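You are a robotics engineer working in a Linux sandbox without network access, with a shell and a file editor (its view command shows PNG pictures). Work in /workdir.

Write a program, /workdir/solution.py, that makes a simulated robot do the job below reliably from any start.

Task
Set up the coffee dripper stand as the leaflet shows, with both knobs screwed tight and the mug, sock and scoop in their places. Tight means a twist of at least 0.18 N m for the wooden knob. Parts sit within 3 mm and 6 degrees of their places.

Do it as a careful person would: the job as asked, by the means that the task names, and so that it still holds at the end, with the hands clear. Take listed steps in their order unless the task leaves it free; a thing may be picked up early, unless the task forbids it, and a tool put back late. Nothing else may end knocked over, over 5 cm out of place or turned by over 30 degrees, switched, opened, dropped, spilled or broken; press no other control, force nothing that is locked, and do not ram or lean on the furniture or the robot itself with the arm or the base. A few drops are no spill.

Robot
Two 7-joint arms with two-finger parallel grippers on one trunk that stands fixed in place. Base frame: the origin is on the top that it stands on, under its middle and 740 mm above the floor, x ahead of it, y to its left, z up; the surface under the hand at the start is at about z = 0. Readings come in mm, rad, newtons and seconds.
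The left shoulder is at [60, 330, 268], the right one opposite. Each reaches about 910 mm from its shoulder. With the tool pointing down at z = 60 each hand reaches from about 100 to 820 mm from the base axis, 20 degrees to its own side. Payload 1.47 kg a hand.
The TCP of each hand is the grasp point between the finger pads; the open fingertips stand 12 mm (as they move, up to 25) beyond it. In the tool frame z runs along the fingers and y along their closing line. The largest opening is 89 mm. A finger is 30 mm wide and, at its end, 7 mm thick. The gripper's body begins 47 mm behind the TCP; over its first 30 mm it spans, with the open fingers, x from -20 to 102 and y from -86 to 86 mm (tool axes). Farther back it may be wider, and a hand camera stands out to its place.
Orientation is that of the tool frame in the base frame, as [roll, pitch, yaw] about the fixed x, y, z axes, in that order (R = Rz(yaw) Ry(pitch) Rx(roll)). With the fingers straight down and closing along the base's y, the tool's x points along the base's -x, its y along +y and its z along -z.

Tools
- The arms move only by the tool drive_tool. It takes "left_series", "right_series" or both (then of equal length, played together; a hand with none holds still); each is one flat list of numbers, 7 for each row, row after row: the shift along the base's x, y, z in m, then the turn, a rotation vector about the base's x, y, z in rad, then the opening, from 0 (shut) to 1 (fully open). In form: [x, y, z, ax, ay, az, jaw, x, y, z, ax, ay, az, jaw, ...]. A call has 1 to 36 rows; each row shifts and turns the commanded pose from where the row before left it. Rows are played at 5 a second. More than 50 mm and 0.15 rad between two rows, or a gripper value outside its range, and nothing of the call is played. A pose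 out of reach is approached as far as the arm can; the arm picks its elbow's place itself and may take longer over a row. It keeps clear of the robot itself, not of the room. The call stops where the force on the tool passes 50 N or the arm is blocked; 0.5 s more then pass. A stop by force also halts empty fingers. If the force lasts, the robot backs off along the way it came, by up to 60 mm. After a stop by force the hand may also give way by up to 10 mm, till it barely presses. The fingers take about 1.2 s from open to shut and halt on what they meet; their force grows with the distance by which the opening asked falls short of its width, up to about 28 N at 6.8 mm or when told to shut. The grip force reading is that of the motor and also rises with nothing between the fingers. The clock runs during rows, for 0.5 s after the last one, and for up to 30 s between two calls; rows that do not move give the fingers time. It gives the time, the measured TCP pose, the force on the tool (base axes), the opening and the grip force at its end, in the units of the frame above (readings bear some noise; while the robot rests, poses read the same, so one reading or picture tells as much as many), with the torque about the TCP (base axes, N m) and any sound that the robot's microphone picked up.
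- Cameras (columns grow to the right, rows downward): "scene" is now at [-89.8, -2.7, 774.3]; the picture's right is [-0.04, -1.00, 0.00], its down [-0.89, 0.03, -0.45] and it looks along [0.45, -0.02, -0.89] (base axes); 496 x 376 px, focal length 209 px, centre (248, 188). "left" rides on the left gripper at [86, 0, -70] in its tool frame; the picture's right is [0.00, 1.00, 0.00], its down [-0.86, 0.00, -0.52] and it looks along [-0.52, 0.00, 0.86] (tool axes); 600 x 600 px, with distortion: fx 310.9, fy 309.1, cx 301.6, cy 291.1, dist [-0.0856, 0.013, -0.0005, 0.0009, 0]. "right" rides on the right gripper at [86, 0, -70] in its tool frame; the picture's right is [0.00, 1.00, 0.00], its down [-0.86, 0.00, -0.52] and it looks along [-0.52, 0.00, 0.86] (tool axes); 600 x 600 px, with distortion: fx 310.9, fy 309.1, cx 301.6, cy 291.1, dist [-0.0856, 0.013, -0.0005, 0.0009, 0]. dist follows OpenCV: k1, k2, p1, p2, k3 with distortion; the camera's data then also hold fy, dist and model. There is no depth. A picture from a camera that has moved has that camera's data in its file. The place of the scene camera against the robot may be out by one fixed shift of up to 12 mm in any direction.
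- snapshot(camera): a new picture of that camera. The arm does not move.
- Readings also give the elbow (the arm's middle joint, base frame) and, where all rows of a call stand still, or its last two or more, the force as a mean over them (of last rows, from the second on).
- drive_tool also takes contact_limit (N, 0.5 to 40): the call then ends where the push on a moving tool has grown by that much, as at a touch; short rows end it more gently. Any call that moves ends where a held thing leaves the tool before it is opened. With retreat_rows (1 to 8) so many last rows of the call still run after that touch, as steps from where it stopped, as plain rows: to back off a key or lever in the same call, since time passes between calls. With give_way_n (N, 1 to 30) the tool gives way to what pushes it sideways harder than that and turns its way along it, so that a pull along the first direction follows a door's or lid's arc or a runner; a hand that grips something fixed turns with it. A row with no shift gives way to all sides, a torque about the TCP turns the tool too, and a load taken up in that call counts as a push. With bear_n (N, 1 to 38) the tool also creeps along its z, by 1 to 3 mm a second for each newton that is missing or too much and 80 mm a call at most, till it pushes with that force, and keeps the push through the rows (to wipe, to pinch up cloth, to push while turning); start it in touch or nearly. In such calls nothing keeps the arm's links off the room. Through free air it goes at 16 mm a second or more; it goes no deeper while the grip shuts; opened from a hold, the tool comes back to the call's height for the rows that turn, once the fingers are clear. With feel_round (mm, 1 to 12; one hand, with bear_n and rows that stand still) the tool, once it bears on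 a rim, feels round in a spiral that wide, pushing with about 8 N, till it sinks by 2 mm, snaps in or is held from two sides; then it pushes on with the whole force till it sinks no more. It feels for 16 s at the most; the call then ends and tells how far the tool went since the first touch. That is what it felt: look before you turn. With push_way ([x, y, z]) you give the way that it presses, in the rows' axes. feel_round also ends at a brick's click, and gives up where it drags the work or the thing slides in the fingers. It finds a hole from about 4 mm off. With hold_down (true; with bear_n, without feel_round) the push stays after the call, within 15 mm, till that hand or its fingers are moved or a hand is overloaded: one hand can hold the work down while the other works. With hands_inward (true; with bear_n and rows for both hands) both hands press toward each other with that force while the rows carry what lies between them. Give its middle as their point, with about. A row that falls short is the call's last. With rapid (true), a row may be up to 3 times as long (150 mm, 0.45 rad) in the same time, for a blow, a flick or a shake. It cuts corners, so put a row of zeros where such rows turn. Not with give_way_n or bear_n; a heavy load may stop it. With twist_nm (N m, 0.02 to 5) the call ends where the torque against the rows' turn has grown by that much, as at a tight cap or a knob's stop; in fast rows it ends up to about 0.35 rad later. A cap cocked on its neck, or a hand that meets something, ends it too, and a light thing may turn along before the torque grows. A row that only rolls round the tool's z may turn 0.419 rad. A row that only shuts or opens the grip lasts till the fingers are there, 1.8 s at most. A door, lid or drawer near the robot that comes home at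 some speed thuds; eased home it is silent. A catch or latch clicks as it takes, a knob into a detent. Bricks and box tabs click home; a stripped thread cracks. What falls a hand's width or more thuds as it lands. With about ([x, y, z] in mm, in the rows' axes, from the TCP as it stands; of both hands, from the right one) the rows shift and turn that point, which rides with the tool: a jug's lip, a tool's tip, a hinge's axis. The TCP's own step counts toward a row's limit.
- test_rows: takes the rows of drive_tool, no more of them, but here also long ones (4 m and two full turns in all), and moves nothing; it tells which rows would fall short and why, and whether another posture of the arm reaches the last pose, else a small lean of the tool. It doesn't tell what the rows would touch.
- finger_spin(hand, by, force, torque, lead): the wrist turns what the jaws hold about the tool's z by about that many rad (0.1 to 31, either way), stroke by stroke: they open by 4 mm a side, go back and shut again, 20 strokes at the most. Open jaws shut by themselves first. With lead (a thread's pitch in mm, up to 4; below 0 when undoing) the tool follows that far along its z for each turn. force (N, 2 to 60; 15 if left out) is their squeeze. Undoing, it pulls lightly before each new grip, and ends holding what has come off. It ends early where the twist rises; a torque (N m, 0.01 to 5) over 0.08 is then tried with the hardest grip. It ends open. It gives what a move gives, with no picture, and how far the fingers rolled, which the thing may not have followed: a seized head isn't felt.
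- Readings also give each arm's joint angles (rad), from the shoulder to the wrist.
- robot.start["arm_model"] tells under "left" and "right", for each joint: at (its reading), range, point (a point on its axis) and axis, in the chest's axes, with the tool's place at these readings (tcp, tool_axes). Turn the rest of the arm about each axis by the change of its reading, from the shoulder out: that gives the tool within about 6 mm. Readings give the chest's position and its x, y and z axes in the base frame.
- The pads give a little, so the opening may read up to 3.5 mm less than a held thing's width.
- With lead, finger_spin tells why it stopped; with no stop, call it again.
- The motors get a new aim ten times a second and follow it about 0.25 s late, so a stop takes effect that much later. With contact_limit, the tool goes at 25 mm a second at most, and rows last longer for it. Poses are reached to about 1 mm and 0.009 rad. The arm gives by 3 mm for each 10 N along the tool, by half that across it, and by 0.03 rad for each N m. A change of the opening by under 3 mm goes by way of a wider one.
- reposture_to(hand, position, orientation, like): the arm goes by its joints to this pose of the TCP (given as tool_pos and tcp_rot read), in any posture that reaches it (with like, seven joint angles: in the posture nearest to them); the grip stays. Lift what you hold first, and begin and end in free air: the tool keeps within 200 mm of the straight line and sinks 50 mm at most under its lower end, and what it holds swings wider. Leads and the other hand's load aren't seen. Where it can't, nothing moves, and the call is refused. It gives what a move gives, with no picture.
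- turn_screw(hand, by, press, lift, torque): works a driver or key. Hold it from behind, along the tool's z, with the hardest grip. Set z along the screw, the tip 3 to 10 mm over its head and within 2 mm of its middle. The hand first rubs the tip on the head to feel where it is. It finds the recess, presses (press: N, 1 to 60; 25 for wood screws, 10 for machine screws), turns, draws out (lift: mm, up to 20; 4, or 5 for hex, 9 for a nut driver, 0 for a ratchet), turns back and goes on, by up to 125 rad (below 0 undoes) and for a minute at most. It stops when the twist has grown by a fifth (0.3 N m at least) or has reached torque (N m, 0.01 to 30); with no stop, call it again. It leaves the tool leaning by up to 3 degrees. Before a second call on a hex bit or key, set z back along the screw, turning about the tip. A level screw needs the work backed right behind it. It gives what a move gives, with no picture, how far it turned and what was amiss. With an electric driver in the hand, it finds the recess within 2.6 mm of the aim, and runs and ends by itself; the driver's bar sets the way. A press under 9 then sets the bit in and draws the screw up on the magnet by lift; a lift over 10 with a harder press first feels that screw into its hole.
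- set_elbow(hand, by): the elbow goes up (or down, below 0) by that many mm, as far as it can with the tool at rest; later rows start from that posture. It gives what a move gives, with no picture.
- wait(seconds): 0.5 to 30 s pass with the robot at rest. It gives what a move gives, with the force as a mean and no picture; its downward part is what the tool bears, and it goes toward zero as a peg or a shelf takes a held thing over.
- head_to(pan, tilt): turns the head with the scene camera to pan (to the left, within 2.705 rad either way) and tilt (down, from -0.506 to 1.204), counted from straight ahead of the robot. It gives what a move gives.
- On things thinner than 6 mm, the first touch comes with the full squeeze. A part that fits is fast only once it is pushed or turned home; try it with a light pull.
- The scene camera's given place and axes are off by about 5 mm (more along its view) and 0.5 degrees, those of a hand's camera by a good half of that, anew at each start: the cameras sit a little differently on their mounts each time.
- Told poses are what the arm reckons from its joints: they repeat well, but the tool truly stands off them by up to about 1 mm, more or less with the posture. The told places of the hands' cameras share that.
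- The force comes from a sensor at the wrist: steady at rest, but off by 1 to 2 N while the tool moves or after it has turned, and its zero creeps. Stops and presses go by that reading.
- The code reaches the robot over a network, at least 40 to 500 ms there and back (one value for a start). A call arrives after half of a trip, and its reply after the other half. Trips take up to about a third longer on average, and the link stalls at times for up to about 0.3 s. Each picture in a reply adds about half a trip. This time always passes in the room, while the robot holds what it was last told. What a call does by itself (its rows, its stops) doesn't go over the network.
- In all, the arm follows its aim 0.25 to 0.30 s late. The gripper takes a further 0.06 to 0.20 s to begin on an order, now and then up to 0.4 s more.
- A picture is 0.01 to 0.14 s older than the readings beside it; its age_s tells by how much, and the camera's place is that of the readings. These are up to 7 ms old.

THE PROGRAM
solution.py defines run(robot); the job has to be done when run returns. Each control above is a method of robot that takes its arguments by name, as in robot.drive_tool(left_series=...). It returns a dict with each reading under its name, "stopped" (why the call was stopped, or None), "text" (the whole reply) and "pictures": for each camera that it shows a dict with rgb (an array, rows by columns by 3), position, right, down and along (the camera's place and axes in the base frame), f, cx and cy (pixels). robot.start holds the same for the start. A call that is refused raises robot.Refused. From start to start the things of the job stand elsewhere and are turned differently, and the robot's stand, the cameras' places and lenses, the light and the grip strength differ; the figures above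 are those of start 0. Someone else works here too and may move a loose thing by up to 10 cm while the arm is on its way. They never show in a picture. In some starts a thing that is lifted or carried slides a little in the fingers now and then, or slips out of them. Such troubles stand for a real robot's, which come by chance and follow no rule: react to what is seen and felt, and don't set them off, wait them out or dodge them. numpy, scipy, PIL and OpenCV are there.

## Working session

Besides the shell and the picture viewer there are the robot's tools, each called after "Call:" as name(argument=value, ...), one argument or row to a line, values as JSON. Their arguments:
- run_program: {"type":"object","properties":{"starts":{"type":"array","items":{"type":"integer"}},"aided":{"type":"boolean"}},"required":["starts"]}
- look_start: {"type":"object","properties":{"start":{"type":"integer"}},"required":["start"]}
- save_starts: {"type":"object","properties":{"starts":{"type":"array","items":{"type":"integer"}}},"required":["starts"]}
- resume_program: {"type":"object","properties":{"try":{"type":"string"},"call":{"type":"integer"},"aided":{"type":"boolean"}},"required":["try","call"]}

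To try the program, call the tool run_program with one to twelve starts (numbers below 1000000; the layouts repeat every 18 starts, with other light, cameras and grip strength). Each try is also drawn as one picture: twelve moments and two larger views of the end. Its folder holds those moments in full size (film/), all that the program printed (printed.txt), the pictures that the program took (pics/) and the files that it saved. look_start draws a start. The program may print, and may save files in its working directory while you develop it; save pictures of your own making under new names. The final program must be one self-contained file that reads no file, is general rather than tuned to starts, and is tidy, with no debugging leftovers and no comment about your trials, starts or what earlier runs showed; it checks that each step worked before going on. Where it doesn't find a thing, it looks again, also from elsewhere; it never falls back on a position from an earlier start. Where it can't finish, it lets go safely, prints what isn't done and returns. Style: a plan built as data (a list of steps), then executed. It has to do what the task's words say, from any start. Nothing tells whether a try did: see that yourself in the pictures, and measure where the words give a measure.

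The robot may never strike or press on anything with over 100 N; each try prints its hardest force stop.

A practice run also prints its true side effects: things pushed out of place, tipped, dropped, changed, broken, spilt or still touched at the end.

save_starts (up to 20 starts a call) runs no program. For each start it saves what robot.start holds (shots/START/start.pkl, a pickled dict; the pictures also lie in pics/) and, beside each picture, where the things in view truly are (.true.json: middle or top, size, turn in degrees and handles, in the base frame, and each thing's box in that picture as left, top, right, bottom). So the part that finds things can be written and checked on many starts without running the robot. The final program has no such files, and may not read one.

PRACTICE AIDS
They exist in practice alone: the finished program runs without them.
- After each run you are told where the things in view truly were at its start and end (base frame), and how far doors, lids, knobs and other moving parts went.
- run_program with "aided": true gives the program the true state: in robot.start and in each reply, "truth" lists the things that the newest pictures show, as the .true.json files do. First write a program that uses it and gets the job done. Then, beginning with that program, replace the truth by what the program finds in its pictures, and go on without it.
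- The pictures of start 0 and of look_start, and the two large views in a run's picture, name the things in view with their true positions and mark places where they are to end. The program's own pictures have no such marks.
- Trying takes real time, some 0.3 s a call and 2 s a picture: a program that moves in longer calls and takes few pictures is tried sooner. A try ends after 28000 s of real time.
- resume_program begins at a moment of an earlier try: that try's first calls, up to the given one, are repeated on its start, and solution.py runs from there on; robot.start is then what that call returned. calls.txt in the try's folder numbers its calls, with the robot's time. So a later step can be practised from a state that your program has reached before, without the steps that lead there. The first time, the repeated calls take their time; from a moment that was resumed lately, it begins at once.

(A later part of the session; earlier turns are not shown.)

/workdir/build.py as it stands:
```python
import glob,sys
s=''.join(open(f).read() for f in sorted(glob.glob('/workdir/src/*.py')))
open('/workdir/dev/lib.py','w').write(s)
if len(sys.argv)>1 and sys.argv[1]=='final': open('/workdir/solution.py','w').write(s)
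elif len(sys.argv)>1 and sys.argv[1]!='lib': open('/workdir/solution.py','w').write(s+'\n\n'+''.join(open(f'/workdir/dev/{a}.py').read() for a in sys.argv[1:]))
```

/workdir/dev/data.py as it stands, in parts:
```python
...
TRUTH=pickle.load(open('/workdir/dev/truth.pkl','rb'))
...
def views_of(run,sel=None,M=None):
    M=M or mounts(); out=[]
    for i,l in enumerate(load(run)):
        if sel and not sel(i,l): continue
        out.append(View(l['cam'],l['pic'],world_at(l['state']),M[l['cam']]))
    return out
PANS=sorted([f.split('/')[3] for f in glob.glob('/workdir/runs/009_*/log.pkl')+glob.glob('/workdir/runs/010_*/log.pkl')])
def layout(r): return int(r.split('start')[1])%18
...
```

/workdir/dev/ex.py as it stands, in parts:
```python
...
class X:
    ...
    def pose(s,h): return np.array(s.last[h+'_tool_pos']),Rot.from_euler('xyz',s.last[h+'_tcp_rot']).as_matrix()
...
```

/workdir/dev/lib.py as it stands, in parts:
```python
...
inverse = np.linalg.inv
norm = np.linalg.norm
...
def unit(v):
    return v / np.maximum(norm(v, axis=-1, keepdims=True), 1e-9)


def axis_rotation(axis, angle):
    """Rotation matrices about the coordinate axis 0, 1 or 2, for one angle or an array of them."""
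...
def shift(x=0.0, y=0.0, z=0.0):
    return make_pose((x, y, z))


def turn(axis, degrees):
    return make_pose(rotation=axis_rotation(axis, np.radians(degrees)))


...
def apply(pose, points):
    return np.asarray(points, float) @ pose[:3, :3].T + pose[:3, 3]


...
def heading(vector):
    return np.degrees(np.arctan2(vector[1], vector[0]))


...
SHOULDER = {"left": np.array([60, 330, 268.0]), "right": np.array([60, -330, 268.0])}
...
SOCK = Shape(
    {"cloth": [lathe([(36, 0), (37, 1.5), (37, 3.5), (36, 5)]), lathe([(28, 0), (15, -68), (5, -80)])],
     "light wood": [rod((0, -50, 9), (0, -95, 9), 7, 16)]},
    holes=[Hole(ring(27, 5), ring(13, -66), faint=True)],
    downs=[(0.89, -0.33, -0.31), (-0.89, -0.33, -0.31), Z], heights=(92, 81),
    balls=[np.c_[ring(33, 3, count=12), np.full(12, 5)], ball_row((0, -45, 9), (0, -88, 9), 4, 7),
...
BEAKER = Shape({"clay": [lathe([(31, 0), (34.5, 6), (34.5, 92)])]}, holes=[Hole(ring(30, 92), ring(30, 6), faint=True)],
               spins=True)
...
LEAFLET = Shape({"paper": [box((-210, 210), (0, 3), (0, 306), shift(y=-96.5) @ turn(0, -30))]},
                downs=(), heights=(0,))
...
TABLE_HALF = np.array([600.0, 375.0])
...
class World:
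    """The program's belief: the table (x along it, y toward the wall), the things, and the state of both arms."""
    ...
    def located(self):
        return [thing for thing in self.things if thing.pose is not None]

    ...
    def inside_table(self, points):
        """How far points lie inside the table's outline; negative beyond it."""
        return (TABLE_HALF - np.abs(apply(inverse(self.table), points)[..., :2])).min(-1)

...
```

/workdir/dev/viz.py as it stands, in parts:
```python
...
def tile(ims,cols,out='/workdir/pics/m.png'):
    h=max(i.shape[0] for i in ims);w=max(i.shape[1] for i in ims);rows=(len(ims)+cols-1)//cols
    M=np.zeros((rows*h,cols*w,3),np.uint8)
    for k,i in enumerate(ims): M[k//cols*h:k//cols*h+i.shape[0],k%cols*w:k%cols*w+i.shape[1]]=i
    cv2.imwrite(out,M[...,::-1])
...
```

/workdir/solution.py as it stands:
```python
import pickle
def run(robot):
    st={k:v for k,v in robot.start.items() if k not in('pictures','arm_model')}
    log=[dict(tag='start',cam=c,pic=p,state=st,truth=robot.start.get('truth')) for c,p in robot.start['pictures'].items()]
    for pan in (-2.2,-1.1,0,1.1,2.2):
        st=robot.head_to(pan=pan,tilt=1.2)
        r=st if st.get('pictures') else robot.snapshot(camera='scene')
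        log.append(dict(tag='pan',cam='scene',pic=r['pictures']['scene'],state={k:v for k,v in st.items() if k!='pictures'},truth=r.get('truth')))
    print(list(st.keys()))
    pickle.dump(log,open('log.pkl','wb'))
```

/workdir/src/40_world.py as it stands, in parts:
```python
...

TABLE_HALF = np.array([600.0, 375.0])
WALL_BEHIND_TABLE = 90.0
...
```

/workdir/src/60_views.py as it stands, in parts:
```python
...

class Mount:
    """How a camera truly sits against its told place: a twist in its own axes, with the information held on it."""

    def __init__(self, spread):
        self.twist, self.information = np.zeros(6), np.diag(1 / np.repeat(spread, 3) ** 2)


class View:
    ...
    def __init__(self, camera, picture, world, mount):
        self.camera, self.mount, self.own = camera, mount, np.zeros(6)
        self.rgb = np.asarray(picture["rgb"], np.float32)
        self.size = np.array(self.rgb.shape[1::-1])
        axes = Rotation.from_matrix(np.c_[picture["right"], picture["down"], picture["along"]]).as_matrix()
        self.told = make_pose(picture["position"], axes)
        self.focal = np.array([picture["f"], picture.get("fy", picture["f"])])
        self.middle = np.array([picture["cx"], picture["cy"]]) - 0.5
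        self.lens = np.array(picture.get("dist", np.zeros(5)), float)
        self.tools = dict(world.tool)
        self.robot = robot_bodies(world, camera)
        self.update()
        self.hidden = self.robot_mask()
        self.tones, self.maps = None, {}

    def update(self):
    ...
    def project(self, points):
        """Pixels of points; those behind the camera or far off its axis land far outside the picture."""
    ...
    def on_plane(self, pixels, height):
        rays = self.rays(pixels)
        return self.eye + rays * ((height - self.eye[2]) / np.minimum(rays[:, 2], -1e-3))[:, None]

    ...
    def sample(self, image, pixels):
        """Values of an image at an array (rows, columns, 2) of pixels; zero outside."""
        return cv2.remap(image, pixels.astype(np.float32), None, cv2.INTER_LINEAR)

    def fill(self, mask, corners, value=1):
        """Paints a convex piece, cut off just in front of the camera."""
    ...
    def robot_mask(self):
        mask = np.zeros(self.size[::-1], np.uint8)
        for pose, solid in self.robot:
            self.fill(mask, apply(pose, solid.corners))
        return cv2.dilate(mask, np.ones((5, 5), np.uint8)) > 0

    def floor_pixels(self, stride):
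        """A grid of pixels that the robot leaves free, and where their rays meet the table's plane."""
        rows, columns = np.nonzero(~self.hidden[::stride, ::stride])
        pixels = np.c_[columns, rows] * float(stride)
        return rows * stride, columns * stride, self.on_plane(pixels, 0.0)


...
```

```bash
cd /workdir; python3 - <<'E'
s=open('/workdir/src/60_views.py').read()
s=s.replace('''        self.hidden = self.robot_mask()
        self.tones, self.maps = None, {}
''','''        self.hidden = self.robot_mask()
        self.tones, self.likeness = self.balanced_tones(world), {}
''')
s=s.replace('''    def floor_pixels(self, stride):
        """A grid of pixels that the robot leaves free, and where their rays meet the table's plane."""
        rows, columns = np.nonzero(~self.hidden[::stride, ::stride])
        pixels = np.c_[columns, rows] * float(stride)
        return rows * stride, columns * stride, self.on_plane(pixels, 0.0)
''','''    def balanced_tones(self, world):
        """Warmth, redness and brightness of each pixel, counted from those of the grey table."""
        red, green, blue = np.moveaxis(np.log(cv2.GaussianBlur(self.rgb, (0, 0), 0.6) + 6), 2, 0)
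        tones = np.dstack([red - blue, red - (green + green + red - blue) / 2, green])
        rows, columns = np.nonzero(~self.hidden[::5, ::5])
        points = self.on_plane(np.c_[columns, rows] * 5.0, 0.0)
        on_top = norm(points - (100, 0, 0), axis=1) < 300 if world.table is None else world.inside_table(points) > 20
        seen = tones[rows * 5, columns * 5]
        neutral = np.abs(seen[:, 0]) < 0.4
        seen = seen[neutral & on_top] if (neutral & on_top).sum() > 150 else seen[neutral]
        grey = np.median(seen, 0)
        return tones - np.median(seen[np.abs(seen[:, 0] - grey[0]) < 0.12], 0)

    def like(self, colour):
        """How much each pixel looks like a colour, from 0 to 1."""
        if colour not in self.likeness:
            shares = [np.interp(self.tones[..., channel], limits, (0, 1, 1, 0))
                      for channel, limits in enumerate(COLOURS[colour]) if limits]
            self.likeness[colour] = np.prod(shares, axis=0).astype(np.float32)
        return self.likeness[colour]
''')
s=s.replace('''class Mount:''','''# For warmth, redness and brightness: where a colour begins, is full, starts to fade and ends.
COLOURS = {
    "red wood": ((0.3, 0.8, 5, 6), None, None),
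    "light wood": ((0.18, 0.36, 0.85, 1.2), (-1, -0.9, 0.06, 0.12), None),
    "brass": ((0.18, 0.4, 5, 6), (-2, -1.9, 0.0, 0.05), None),
    "clay": ((0.2, 0.4, 0.95, 1.2), (0.02, 0.07, 1, 2), None),
    "cloth": ((0.1, 0.2, 0.5, 0.7), (-1, -0.9, 0.0, 0.04), None),
    "blue": ((-6, -5, -0.5, -0.25), None, None),
    "paper": ((0.0, 0.08, 0.4, 0.6), None, (0.05, 0.25, 1.0, 1.3)),
    "grey": ((-0.4, -0.2, 0.08, 0.18), None, None),
}


class Mount:''')
s=s.replace("red - (green + green + red - blue) / 2","(red + blue) / 2 - green")
open('/workdir/src/60_views.py','w').write(s)
E
cat > src/62_search.py <<'E'


# -------------------------------------------------------------------------------------------------- finding things

def find_table(views, cell=6.0, extent=1260.0):
    """Pose of the table's rectangle, from the edges that the views show in the plane of its top."""
    ticks = np.arange(-extent, extent + 1, cell)
    plane = np.stack(np.broadcast_arrays(ticks[None, :], ticks[:, None], 0.0), -1)
    total, count = np.zeros(plane.shape[:2] + (2, 2), np.float32), np.zeros(plane.shape[:2], np.float32)
    for view in views:
        pixels = view.project(plane)
        known = cv2.erode(view.sample((~view.hidden).astype(np.float32), pixels), np.ones((7, 7))) > 0.99
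        tones = cv2.medianBlur(view.sample(view.tones, pixels), 5)[..., ::2] * np.float32((3, 1))
        slopes = np.stack(np.gradient(cv2.GaussianBlur(tones, (0, 0), 1.0), axis=(1, 0)), -1)
        total += slopes * known[..., None, None]
        count += known
    slopes = total / np.maximum(count, 1)[..., None, None]
    slopes = (slopes / (norm(slopes, axis=(2, 3), keepdims=True) + 0.05)).reshape(len(ticks), len(ticks), 4)
    half_x, half_y = np.round(TABLE_HALF / cell).astype(int)
    middle, best = (len(ticks) - 1) / 2, (-np.inf, None)
    for yaw in np.arange(0.0, 180.0, 1.0):
        frame = turn(2, yaw)
        turned = cv2.warpAffine(slopes, cv2.getRotationMatrix2D((middle, middle), yaw, 1.0), slopes.shape[:2])
        along, across = (np.ascontiguousarray(turned.reshape(*turned.shape[:2], 2, 2) @ frame[:2, k].astype(np.float32))
                         for k in (0, 1))
        excess = norm(across, axis=2) - norm(along, axis=2)
        sides = cv2.boxFilter(excess, -1, (2 * half_x + 1, 1), normalize=False)
        ends = cv2.boxFilter(-excess, -1, (1, 2 * half_y + 1), normalize=False)
        score = sum(np.roll(sides, k * half_y, 0) + np.roll(ends, k * half_x, 1) for k in (1, -1))
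        for foot in apply(inverse(frame), list(SHOULDER.values())):
            score[:, np.abs(ticks - foot[0]) > TABLE_HALF[0] - 30] = -np.inf
            score[np.abs(ticks - foot[1]) > TABLE_HALF[1] - 30] = -np.inf
        row, column = np.unravel_index(score.argmax(), score.shape)
        if score[row, column] > best[0]:
            best = (score[row, column], frame @ shift(ticks[column], ticks[row]))
    return best[1]


def covered(view, things):
    """Mask of the pixels that the robot or these things take up."""
    mask = np.zeros(view.size[::-1], np.uint8)
    for thing in things:
        own = np.zeros_like(mask)
        for solid in thing.shape.solids:
            view.fill(own, apply(thing.pose, solid.corners))
        mask |= own
    grow = 2 * int(view.focal[0] / 110) + 1
    return (cv2.dilate(mask, np.ones((grow, grow), np.uint8)) > 0) | view.hidden


class Evidence:
    """How well the colours in some views bear out a shape at given poses; other things' pixels count for nothing."""

    def __init__(self, world, views, thing):
        self.world, self.views, self.shape = world, views, thing.shape
        self.palette = sorted(set(self.shape.colours))
        self.dot_layer = np.array([self.palette.index(colour) for colour in self.shape.dot_colours])
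        self.maps, self.free = [], []
        for view in views:
            others = [other for other in world.located() if other is not thing and not (
                thing.shape is SOCK and other.shape is BEAKER)]
            free = ~covered(view, others)
            against = 0.35 + 0.65 * view.like("grey")
            layers = [(view.like(colour) - (1 - view.like(colour)) * against) * free for colour in self.palette]
            self.maps.append(np.pad(np.array(layers, np.float32), ((0, 0), (1, 1), (1, 1))))
            self.free.append(np.pad(free, 1))

    def weigh(self, poses, index, dots=slice(None)):
        """For each pose, in one view: the area that speaks for it, less that against it, and the area seen."""
        view, shape = self.views[index], self.shape
        rotations = np.swapaxes(poses[:, :3, :3], 1, 2)
        points = shape.dots[dots] @ rotations + poses[:, None, :3, 3]
        facing = np.einsum("pnj,pj->pn", shape.normals[dots] @ rotations, unit(view.eye - points.mean(1)))
        weight = np.maximum(facing, 0) * shape.dot_area * len(shape.dots) / points.shape[1]
        column, row = np.moveaxis(np.clip(view.project(points) + 1.5, 0, view.size + 1).astype(int), 2, 0)
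        return ((weight * self.maps[index][self.dot_layer[dots], row, column]).sum(1),
                (weight * self.free[index][row, column]).sum(1), weight.sum(1))

    def score(self, poses):
        return sum(self.weigh(poses, index, slice(300))[0] for index in range(len(self.views)))

    def judge(self, pose):
        """The share of the visible surface that has the right colour (-1 to 1), and the share that is best seen."""
        support, seen, whole = np.array([self.weigh(pose[None], index) for index in range(len(self.views))])[..., 0].T
        return support.sum() / max(seen.sum(), 1.0), (seen / whole).max()

    def seeds(self, index, rest, spacing):
        """Places on the table near which a view shows the shape's colours."""
        view = self.views[index]
        shown = cv2.morphologyEx(np.uint8(self.maps[index].max(0)[1:-1, 1:-1] > 0.3), cv2.MORPH_OPEN, np.ones((3, 3)))
        rows, columns = np.nonzero(shown[::2, ::2])
        if not len(rows):
            return np.zeros((0, 2))
        points = view.on_plane(np.c_[columns, rows] * 2.0, apply(rest, self.shape.centre)[2])
        cells = np.unique(np.round(points[self.world.inside_table(points) > -10, :2] / spacing), axis=0)
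        reach = int(min(0.4 * self.shape.radius, 32) / spacing)
        around = np.array(list(itertools.product(range(-reach, reach + 1), repeat=2)))
        return np.unique((cells[:, None] + around).reshape(-1, 2), axis=0) * spacing

    def best_poses(self, rests):
        """For each way of lying, the pose on the table that fits best, with its score."""
        random, found = np.random.default_rng(2), []
        spacing = float(np.clip(self.shape.radius / 10, 5, 20))
        for rest in rests:
            centred = shift(*-apply(rest, self.shape.centre)[:2]) @ rest
            round_ = self.shape.spins and abs(rest[2, 2]) > 0.99
            yaws = [0.0] if round_ else np.radians(np.arange(0, 360, 15 if self.shape.radius < 80 else 10))
            tries = []
            for index in range(len(self.views)):
                places = np.array([(x, y, yaw) for x, y in self.seeds(index, rest, spacing) for yaw in yaws])
                if len(places):
                    scores = np.concatenate([self.weigh(laid(part, centred), index, slice(70))[0]
                                             for part in np.array_split(places, len(places) // 3000 + 1)])
                    tries += distinct(places[np.argsort(-scores)[:600]], self.shape.radius)
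            if not tries:
                continue
            tries = np.array(tries)
            for size in (1.0, 0.7, 0.5, 0.3, 0.2, 0.1):
                moves = random.normal(0, 1, (len(tries), 30, 3)) * size * (spacing, spacing, 0.2 * (not round_))
                moves[:, 0] = 0
                moved = tries[:, None] + moves
                scores = self.score(laid(moved.reshape(-1, 3), centred)).reshape(len(tries), -1)
                order = np.argsort(-scores.max(1))[:max(3, len(tries) * 2 // 3)]
                tries = moved[order, scores[order].argmax(1)]
            found.append((scores.max(), laid(tries[:1], centred)[0]))
        return sorted(found, key=lambda entry: -entry[0])


def laid(places, rest):
    """Poses from rows of (x, y, yaw)."""
    poses = np.tile(np.eye(4), (len(places), 1, 1))
    poses[:, :3, :3], poses[:, :2, 3] = axis_rotation(2, places[:, 2]), places[:, :2]
    return poses @ rest


def distinct(places, radius, count=6):
    """The first few of the rows (x, y, yaw) that are not near one another."""
    kept = []
    while len(places) and len(kept) < count:
        kept.append(places[0])
        turned = np.abs(np.angle(np.exp(1j * (places[:, 2] - places[0, 2]))))
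        places = places[(norm(places[:, :2] - places[0, :2], axis=1) > 0.4 * radius) | (turned > 0.7)]
    return kept
E
python3 build.py; cat > dev/t.py <<'E'
from data import *
import time
for r in PANS:
    V=views_of(r,lambda i,l:l['cam']=='scene' and i>2)
    t=time.time(); T=find_table(V); t1=time.time()-t
    w=World(); w.table=T
    if T[0,1]>0: w.table=T@turn(2,180)
    t=time.time(); ev=Evidence(w,V,w['leaflet']); b=ev.best_poses(LEAFLET.starts); p=b[0][1]
    tr=[(t['centre'][:2],t['yaw']) for t in TRUTH[layout(r)] if t['name']=='leaflet']
    print(r,layout(r),'table',T[:2,3],heading(w.table[:3,0]).round(),'leaf',p[:2,3].round(),heading(p[:3,0]).round(),tr,np.array(ev.judge(p)),'in table',apply(inverse(w.table),p[:3,3])[:2].round(),round(t1,1),round(time.time()-t,1))
E
python3 dev/t.py
```

```text
009_start36 0 table [267.29 190.92] 45.0 leaf [206. 500.] 38.0 [([282.0, 536.0], 47.0)] [0.27 0.64] in table [176. 262.] 6.8 1.5
009_start37 1 table [262.09 186.37] 44.0 leaf [366. 596.] 35.0 [([347.0, 572.0], 40.0)] [0.65 1.  ] in table [359. 223.] 7.1 1.2
009_start38 2 table [258.8  190.92] 45.0 leaf [325. 510.] 36.0 [([321.0, 494.0], 39.0)] [0.6  0.96] in table [273. 179.] 6.9 1.2
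009_start39 3 table [267.29 190.92] 45.0 leaf [321. 496.] 61.0 [([324.0, 508.0], 60.0)] [0.69 1.  ] in table [254. 178.] 6.8 0.8
009_start40 4 table [271.53 178.19] 45.0 leaf [392. 577.] 36.0 [([373.0, 555.0], 41.0)] [0.62 0.96] in table [367. 196.] 6.1 1.1
009_start41 5 table [182.43 190.92] 45.0 leaf [424. 514.] 27.0 [([373.0, 477.0], 27.0)] [0.7  0.71] in table [399.  57.] 6.7 0.7
009_start42 6 table [255.58 186.92] 46.0 leaf [363. 589.] 40.0 [([330.0, 557.0], 36.0)] [0.27 0.54] in table [364. 202.] 5.8 0.7
009_start43 7 table [267.29 199.4 ] 45.0 leaf [414. 538.] 56.0 [([391.0, 498.0], 56.0)] [0.81 1.  ] in table [343. 136.] 6.0 0.8
009_start44 8 table [190.92 182.43] 45.0 leaf [300. 592.] 37.0 [([292.0, 571.0], 43.0)] [0.64 0.78] in table [367. 213.] 5.4 0.8
009_start45 9 table [-118.8   243.94] 134.0 leaf [216. 503.] 20.0 [([354.0, 568.0], 34.0)] [0.57 0.61] in table [ -46. -421.] 5.5 0.6
009_start46 10 table [266.26 182.06] 44.0 leaf [437. 544.] 43.0 [([418.0, 528.0], 45.0)] [0.66 1.  ] in table [375. 142.] 5.7 1.0
009_start47 11 table [263.04 195.16] 45.0 leaf [872. 510.] 87.0 [([366.0, 549.0], 56.0)] [0.64 0.51] in table [ 654. -208.] 4.2 0.6
010_start48 12 table [ 99.16 163.76] 91.0 leaf [-146.  428.] 76.0 [] [0.51 1.  ] in table [269. 240.] 4.4 0.8
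010_start49 13 table [271.53 195.16] 45.0 leaf [407. 586.] 42.0 [([386.0, 549.0], 45.0)] [0.5  0.97] in table [372. 181.] 4.6 0.9
010_start50 14 table [26.34 50.46] 134.0 leaf [-339.  185.] 147.0 [] [0.73 1.  ] in table [351. 170.] 4.7 0.9
010_start51 15 table [ 89.1  -21.21] 135.0 leaf [-250.  -10.] 130.0 [] [0.46 0.99] in table [248. 232.] 4.5 0.9
010_start52 16 table [263.04 195.16] 45.0 leaf [381. 548.] 37.0 [([369.0, 519.0], 41.0)] [0.41 0.97] in table [333. 166.] 5.8 1.3
010_start53 17 table [263.04 195.16] 45.0 leaf [292. 569.] 47.0 [([293.0, 558.0], 46.0)] [0.65 0.94] in table [285. 244.] 6.4 1.3
010_start68 14 table [21.21 46.67] 135.0 leaf [-343.  179.] 148.0 [] [0.6 1. ] in table [351. 164.] 7.0 1.3
010_start69 15 table [ 97.79 -11.02] 136.0 leaf [-254.   -7.] 131.0 [] [0.37 0.99] in table [255. 241.] 7.2 1.5
```

```bash
cd /workdir; cat > dev/t.py <<'E'
from data import *
ims=[]
for r,k in [('009_start45',2),('009_start45',3),('009_start36',3),('009_start47',2),('009_start42',3),('009_start41',3)]:
    v=views_of(r,lambda i,l:i==3+k)[0]
    ims+=[np.uint8(v.rgb),np.uint8(np.dstack([v.like('paper')*255,v.hidden*80,v.like('grey')*120]))]
tile(ims,4)
E
python3 dev/t.py
```

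```text
(no output)
```

View /workdir/pics/m.png

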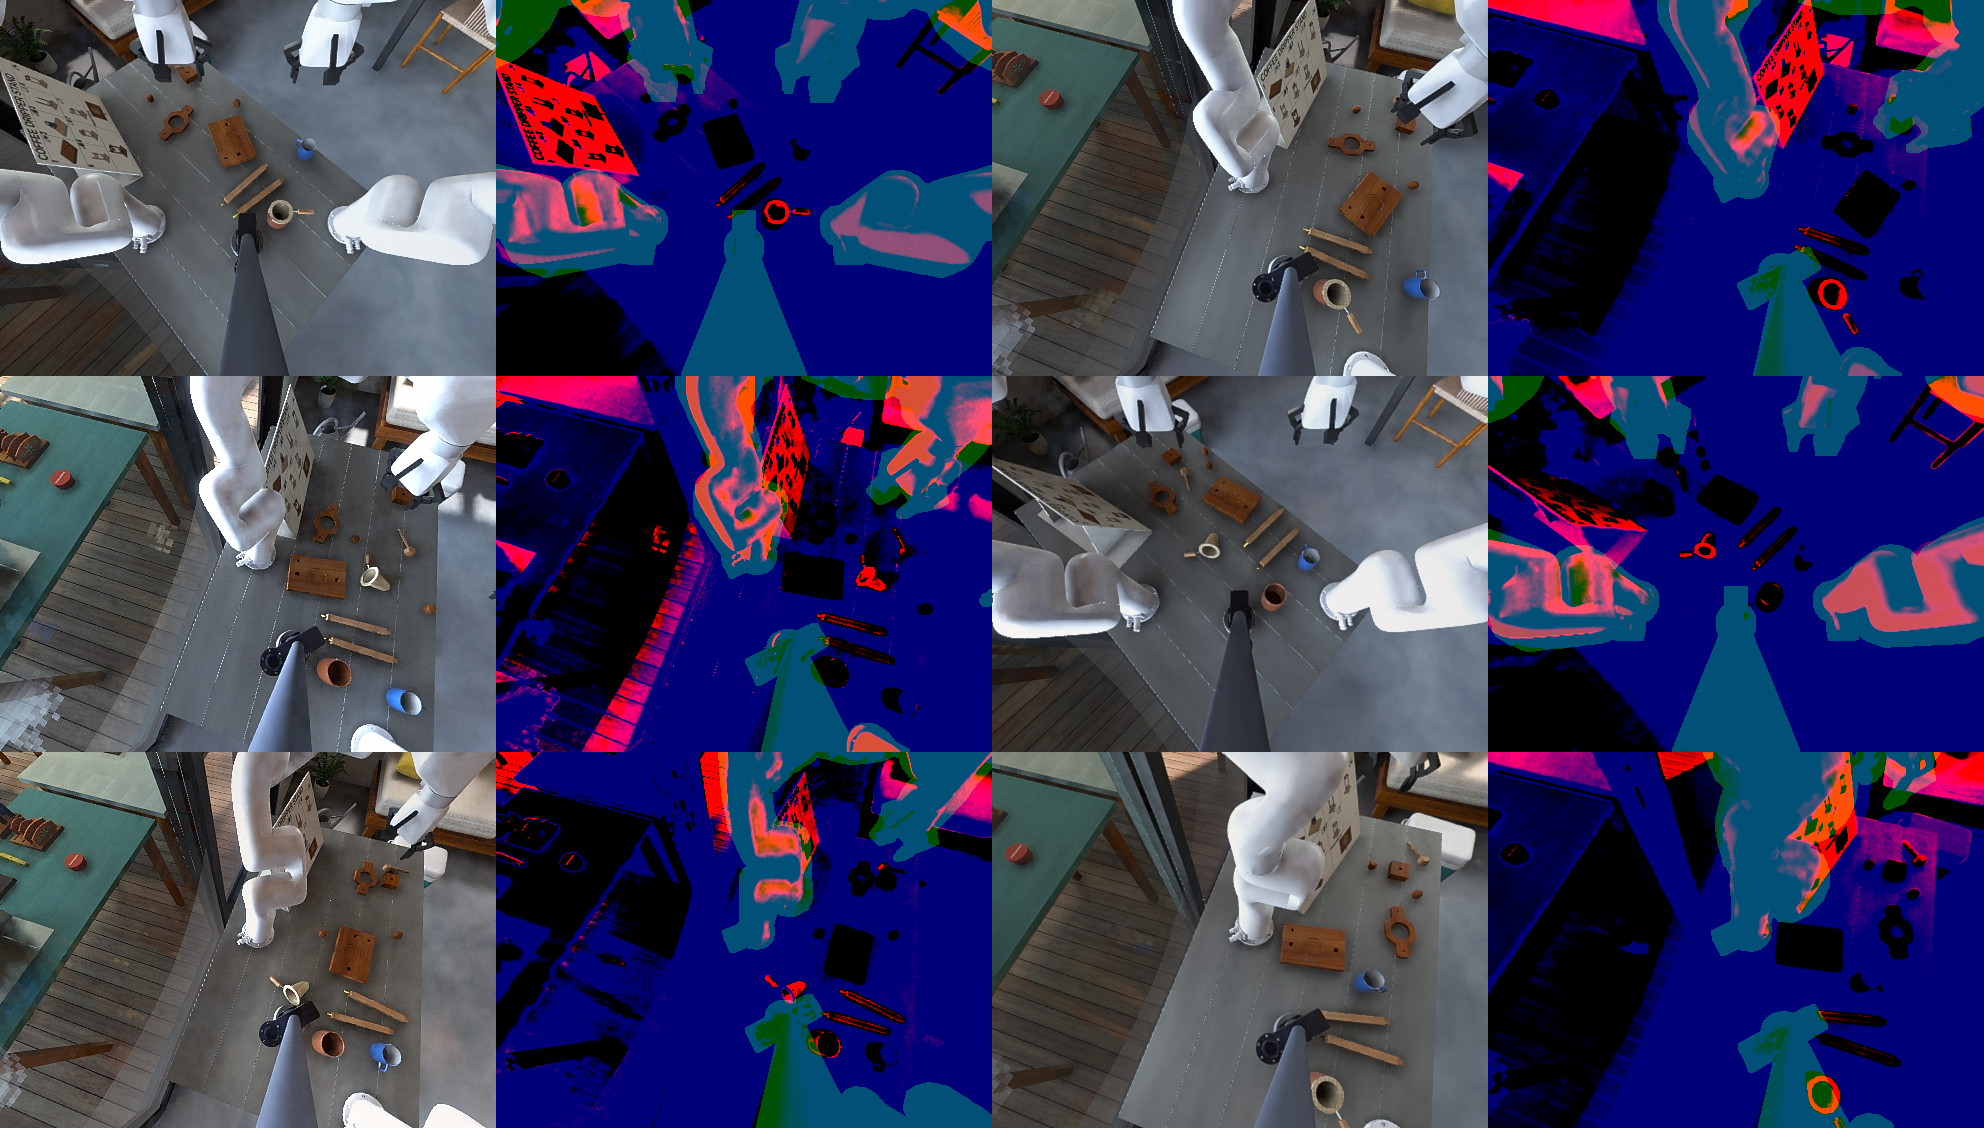

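```bash
cd /workdir; python3 - <<'E'
s=open('/workdir/src/62_search.py').read()
a=s.index('def find_table'); b=s.index('def covered')
s=s[:a]+'''def find_table(views, cell=PLANK / 16):
    """Pose of the table's rectangle, from the edges and plank seams that the views show in the plane of its top."""
    ticks = np.arange(-140, 141) * cell
    plane = np.stack(np.broadcast_arrays(ticks[None, :], ticks[:, None], 0.0), -1)
    total, count = np.zeros(plane.shape[:2] + (5,), np.float32), np.zeros(plane.shape[:2] + (1,), np.float32)
    for view in views:
        pixels = view.project(plane)
        known = cv2.erode(view.sample((~view.hidden).astype(np.float32), pixels), np.ones((5, 5))) > 0.99
        smooth = cv2.medianBlur(view.tones, 5)
        tones = view.sample(smooth, pixels)[..., ::2] * np.float32((3, 1))
        seams = np.clip(view.tones[..., 2] - smooth[..., 2], 0, 0.08) * view.like("grey")
        seams = view.sample(cv2.dilate(seams, np.ones((3, 3))), pixels)
        total += np.dstack([*np.gradient(cv2.GaussianBlur(tones, (0, 0), 0.8), axis=(1, 0)), seams]) * known[..., None]
        count += known[..., None]
    slopes, seams = np.split(total / np.maximum(count, 1), [4], axis=2)
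    slopes, seams = slopes / (norm(slopes, axis=2, keepdims=True) + 0.05), seams[..., 0] / 0.08
    half_x, half_y = np.round(TABLE_HALF / cell).astype(int)
    best = (-np.inf, None)
    for yaw in range(180):
        frame, spin = turn(2, yaw), cv2.getRotationMatrix2D((140, 140), yaw, 1.0)
        turned, lines = (cv2.warpAffine(image, spin, seams.shape) for image in (slopes, seams))
        along, across = (np.hypot(*(turned[..., c] * frame[0, k] + turned[..., c + 2] * frame[1, k] for c in (0, 1)))
                         for k in (0, 1))
        lines = lines - (np.roll(lines, 3, 0) + np.roll(lines, -3, 0)) / 2
        sides, lines = (cv2.blur(image, (2 * half_x + 1, 1)) * half_x for image in (across - along, lines))
        ends = cv2.blur(along - across, (1, 2 * half_y + 1)) * half_y
        score = sum(np.roll(sides, k * half_y, 0) + np.roll(ends, k * half_x, 1) for k in (1, -1))
        score += sum(np.roll(lines, 16 * k, 0) for k in range(-2, 3))
        for foot in apply(inverse(frame), list(SHOULDER.values())):
            score[:, np.abs(ticks - foot[0]) > TABLE_HALF[0] - 30] = -np.inf
            score[np.abs(ticks - foot[1]) > TABLE_HALF[1] - 30] = -np.inf
        row, column = np.unravel_index(score.argmax(), score.shape)
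        if score[row, column] > best[0]:
            best = (score[row, column], frame @ shift(ticks[column], ticks[row]))
    return best[1]


'''+s[b:]
s=s.replace('''        facing = np.einsum("pnj,pj->pn", shape.normals[dots] @ rotations, unit(view.eye - points.mean(1)))
        weight = np.maximum(facing, 0) * shape.dot_area * len(shape.dots) / points.shape[1]
''','''        toward = view.eye - points.mean(1)
        toward *= (view.focal[0] ** 2 / norm(toward, axis=1) ** 3)[:, None]
        facing = np.einsum("pnj,pj->pn", shape.normals[dots] @ rotations, toward)
        weight = np.maximum(facing, 0) * shape.dot_area * len(shape.dots) / points.shape[1]
''')
s=s.replace("in one view: the area that speaks for it, less that against it, and the area seen.","in one view: the pixels for it less those against it, the pixels seen, and all of its pixels.")
s=s.replace('''        return np.unique((cells[:, None] + around).reshape(-1, 2), axis=0) * spacing
''','''        places = np.unique((cells[:, None] + around).reshape(-1, 2), axis=0) * spacing
        return places[self.world.inside_table(np.c_[places, np.zeros(len(places))]) > 0.3 * self.shape.radius - 20]
''')
open('/workdir/src/62_search.py','w').write(s)
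s=open('/workdir/src/60_views.py').read()
s=s.replace('''            self.likeness[colour] = np.prod(shares, axis=0).astype(np.float32)
''','''            print_size = 9 if colour == "paper" else 1
            self.likeness[colour] = cv2.morphologyEx(np.prod(shares, axis=0).astype(np.float32), cv2.MORPH_CLOSE,
                                                     np.ones((print_size, print_size)))
''')
s=s.replace('"paper": ((0.0, 0.08, 0.4, 0.6), None, (0.05, 0.25, 1.0, 1.3))','"paper": ((0.0, 0.08, 0.3, 0.45), None, (0.1, 0.3, 1.0, 1.3))')
open('/workdir/src/60_views.py','w').write(s)
s=open('/workdir/src/40_world.py').read()
s=s.replace("TABLE_HALF = np.array([600.0, 375.0])","TABLE_HALF, PLANK = np.array([600.0, 375.0]), 125.0")
open('/workdir/src/40_world.py','w').write(s)
E
python3 build.py; cat > dev/t.py <<'E'
from data import *
import time
for r in PANS:
    V=views_of(r,lambda i,l:i!=0 and i!=3)
    t=time.time(); T=find_table([v for v in V if v.camera=='scene']); t1=time.time()-t
    w=World(); w.table=T
    if T[0,1]>0: w.table=T@turn(2,180)
    t=time.time(); ev=Evidence(w,V,w['leaflet']); b=ev.best_poses(LEAFLET.starts); p=b[0][1]
    tr=[(p[:2,3].round()-t['centre'][:2],round(heading(p[:3,0])-t['yaw'])) for t in TRUTH[layout(r)] if t['name']=='leaflet']
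    print(r,layout(r),'table',T[:2,3].round(),heading(w.table[:3,0]).round(),'leaf',tr or (p[:2,3].round(),heading(p[:3,0]).round()),np.array(ev.judge(p)),round(t1,1),round(time.time()-t,1))
E
python3 dev/t.py
```

```text
009_start36 0 table [267. 198.] 46.0 leaf [(array([-18., -13.]), 1)] [0.62 0.89] 1.7 1.6
009_start37 1 table [268. 183.] 44.0 leaf [(array([-116.,  -96.]), 2)] [0.79 0.79] 1.9 1.5
009_start38 2 table [260. 193.] 45.0 leaf [(array([-5.,  0.]), 1)] [0.85 0.99] 1.7 1.3
009_start39 3 table [265. 188.] 45.0 leaf [(array([ -75., -133.]), 1)] [0.6 1. ] 1.9 1.5
009_start40 4 table [271. 182.] 45.0 leaf [(array([-107.,  -99.]), 1)] [0.76 0.91] 1.9 1.3
009_start41 5 table [193. 182.] 45.0 leaf [(array([27., 69.]), -11)] [0.78 0.7 ] 2.0 1.3
009_start42 6 table [260. 182.] 45.0 leaf [(array([24., 24.]), 1)] [0.6  0.51] 2.0 1.1
009_start43 7 table [273. 204.] 46.0 leaf [(array([-78., -26.]), -28)] [0.47 0.94] 1.9 1.5
009_start44 8 table [193. 182.] 45.0 leaf [(array([-90., -85.]), 2)] [0.83 0.66] 1.6 1.3
009_start45 9 table [265. 188.] 45.0 leaf [(array([-98., -17.]), -15)] [0.77 0.69] 1.9 1.7
009_start46 10 table [265. 188.] 45.0 leaf [(array([-100.,  -96.]), 1)] [0.71 1.  ] 1.9 1.5
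009_start47 11 table [265. 188.] 45.0 leaf [(array([-162.,  -68.]), -49)] [0.39 0.56] 1.7 1.5
010_start48 12 table [102. 164.] 90.0 leaf (array([-148.,  425.]), np.float64(77.0)) [0.74 1.  ] 1.2 0.7
010_start49 13 table [276. 199.] 45.0 leaf [(array([-94., -93.]), 2)] [0.78 0.99] 1.2 1.3
010_start50 14 table [28. 50.] 135.0 leaf (array([-338.,  185.]), np.float64(147.0)) [0.94 1.  ] 1.2 0.8
010_start51 15 table [ 88. -22.] 135.0 leaf (array([-251.,   -8.]), np.float64(130.0)) [0.62 0.95] 1.1 0.9
010_start52 16 table [265. 199.] 45.0 leaf [(array([-116.,  -93.]), 4)] [0.68 0.93] 1.2 1.3
010_start53 17 table [267. 198.] 46.0 leaf [(array([-92., -86.]), -1)] [0.75 0.7 ] 2.0 1.5
010_start68 14 table [22. 44.] 135.0 leaf (array([-339.,  174.]), np.float64(148.0)) [0.84 1.  ] 1.4 1.0
010_start69 15 table [ 99. -11.] 135.0 leaf (array([-256.,   -2.]), np.float64(132.0)) [0.52 0.95] 1.5 1.0
```

```bash
cd /workdir; ls; ls src dev runs; wc -l src/*; cat build.py
```

```text
build.py
dev
k0.py
lay.py
mont.py
pics
runs
shots
solution.py
src
start0
dev:
__pycache__
data.py
ex.py
kin.py
lib.py
ovl.py
t.py
truth.pkl
viz.py

runs:
002_start0
003_start0
004_start0
005_start18
006_start18
007_start11
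008_start11
009_start36
009_start37
009_start38
009_start39
009_start40
009_start41
009_start42
009_start43
009_start44
009_start45
009_start46
009_start47
010_start48
010_start49
010_start50
010_start51
010_start52
010_start53
010_start68
010_start69

src:
10_geometry.py
20_arm.py
30_parts.py
40_world.py
50_body.py
60_views.py
62_search.py
  186 src/10_geometry.py
  173 src/20_arm.py
  198 src/30_parts.py
  169 src/40_world.py
  109 src/50_body.py
  133 src/60_views.py
  149 src/62_search.py
 1117 total
import glob,sys
s=''.join(open(f).read() for f in sorted(glob.glob('/workdir/src/*.py')))
open('/workdir/dev/lib.py','w').write(s)
if len(sys.argv)>1 and sys.argv[1]=='final': open('/workdir/solution.py','w').write(s)
elif len(sys.argv)>1 and sys.argv[1]!='lib': open('/workdir/solution.py','w').write(s+'\n\n'+''.join(open(f'/workdir/dev/{a}.py').read() for a in sys.argv[1:]))
```

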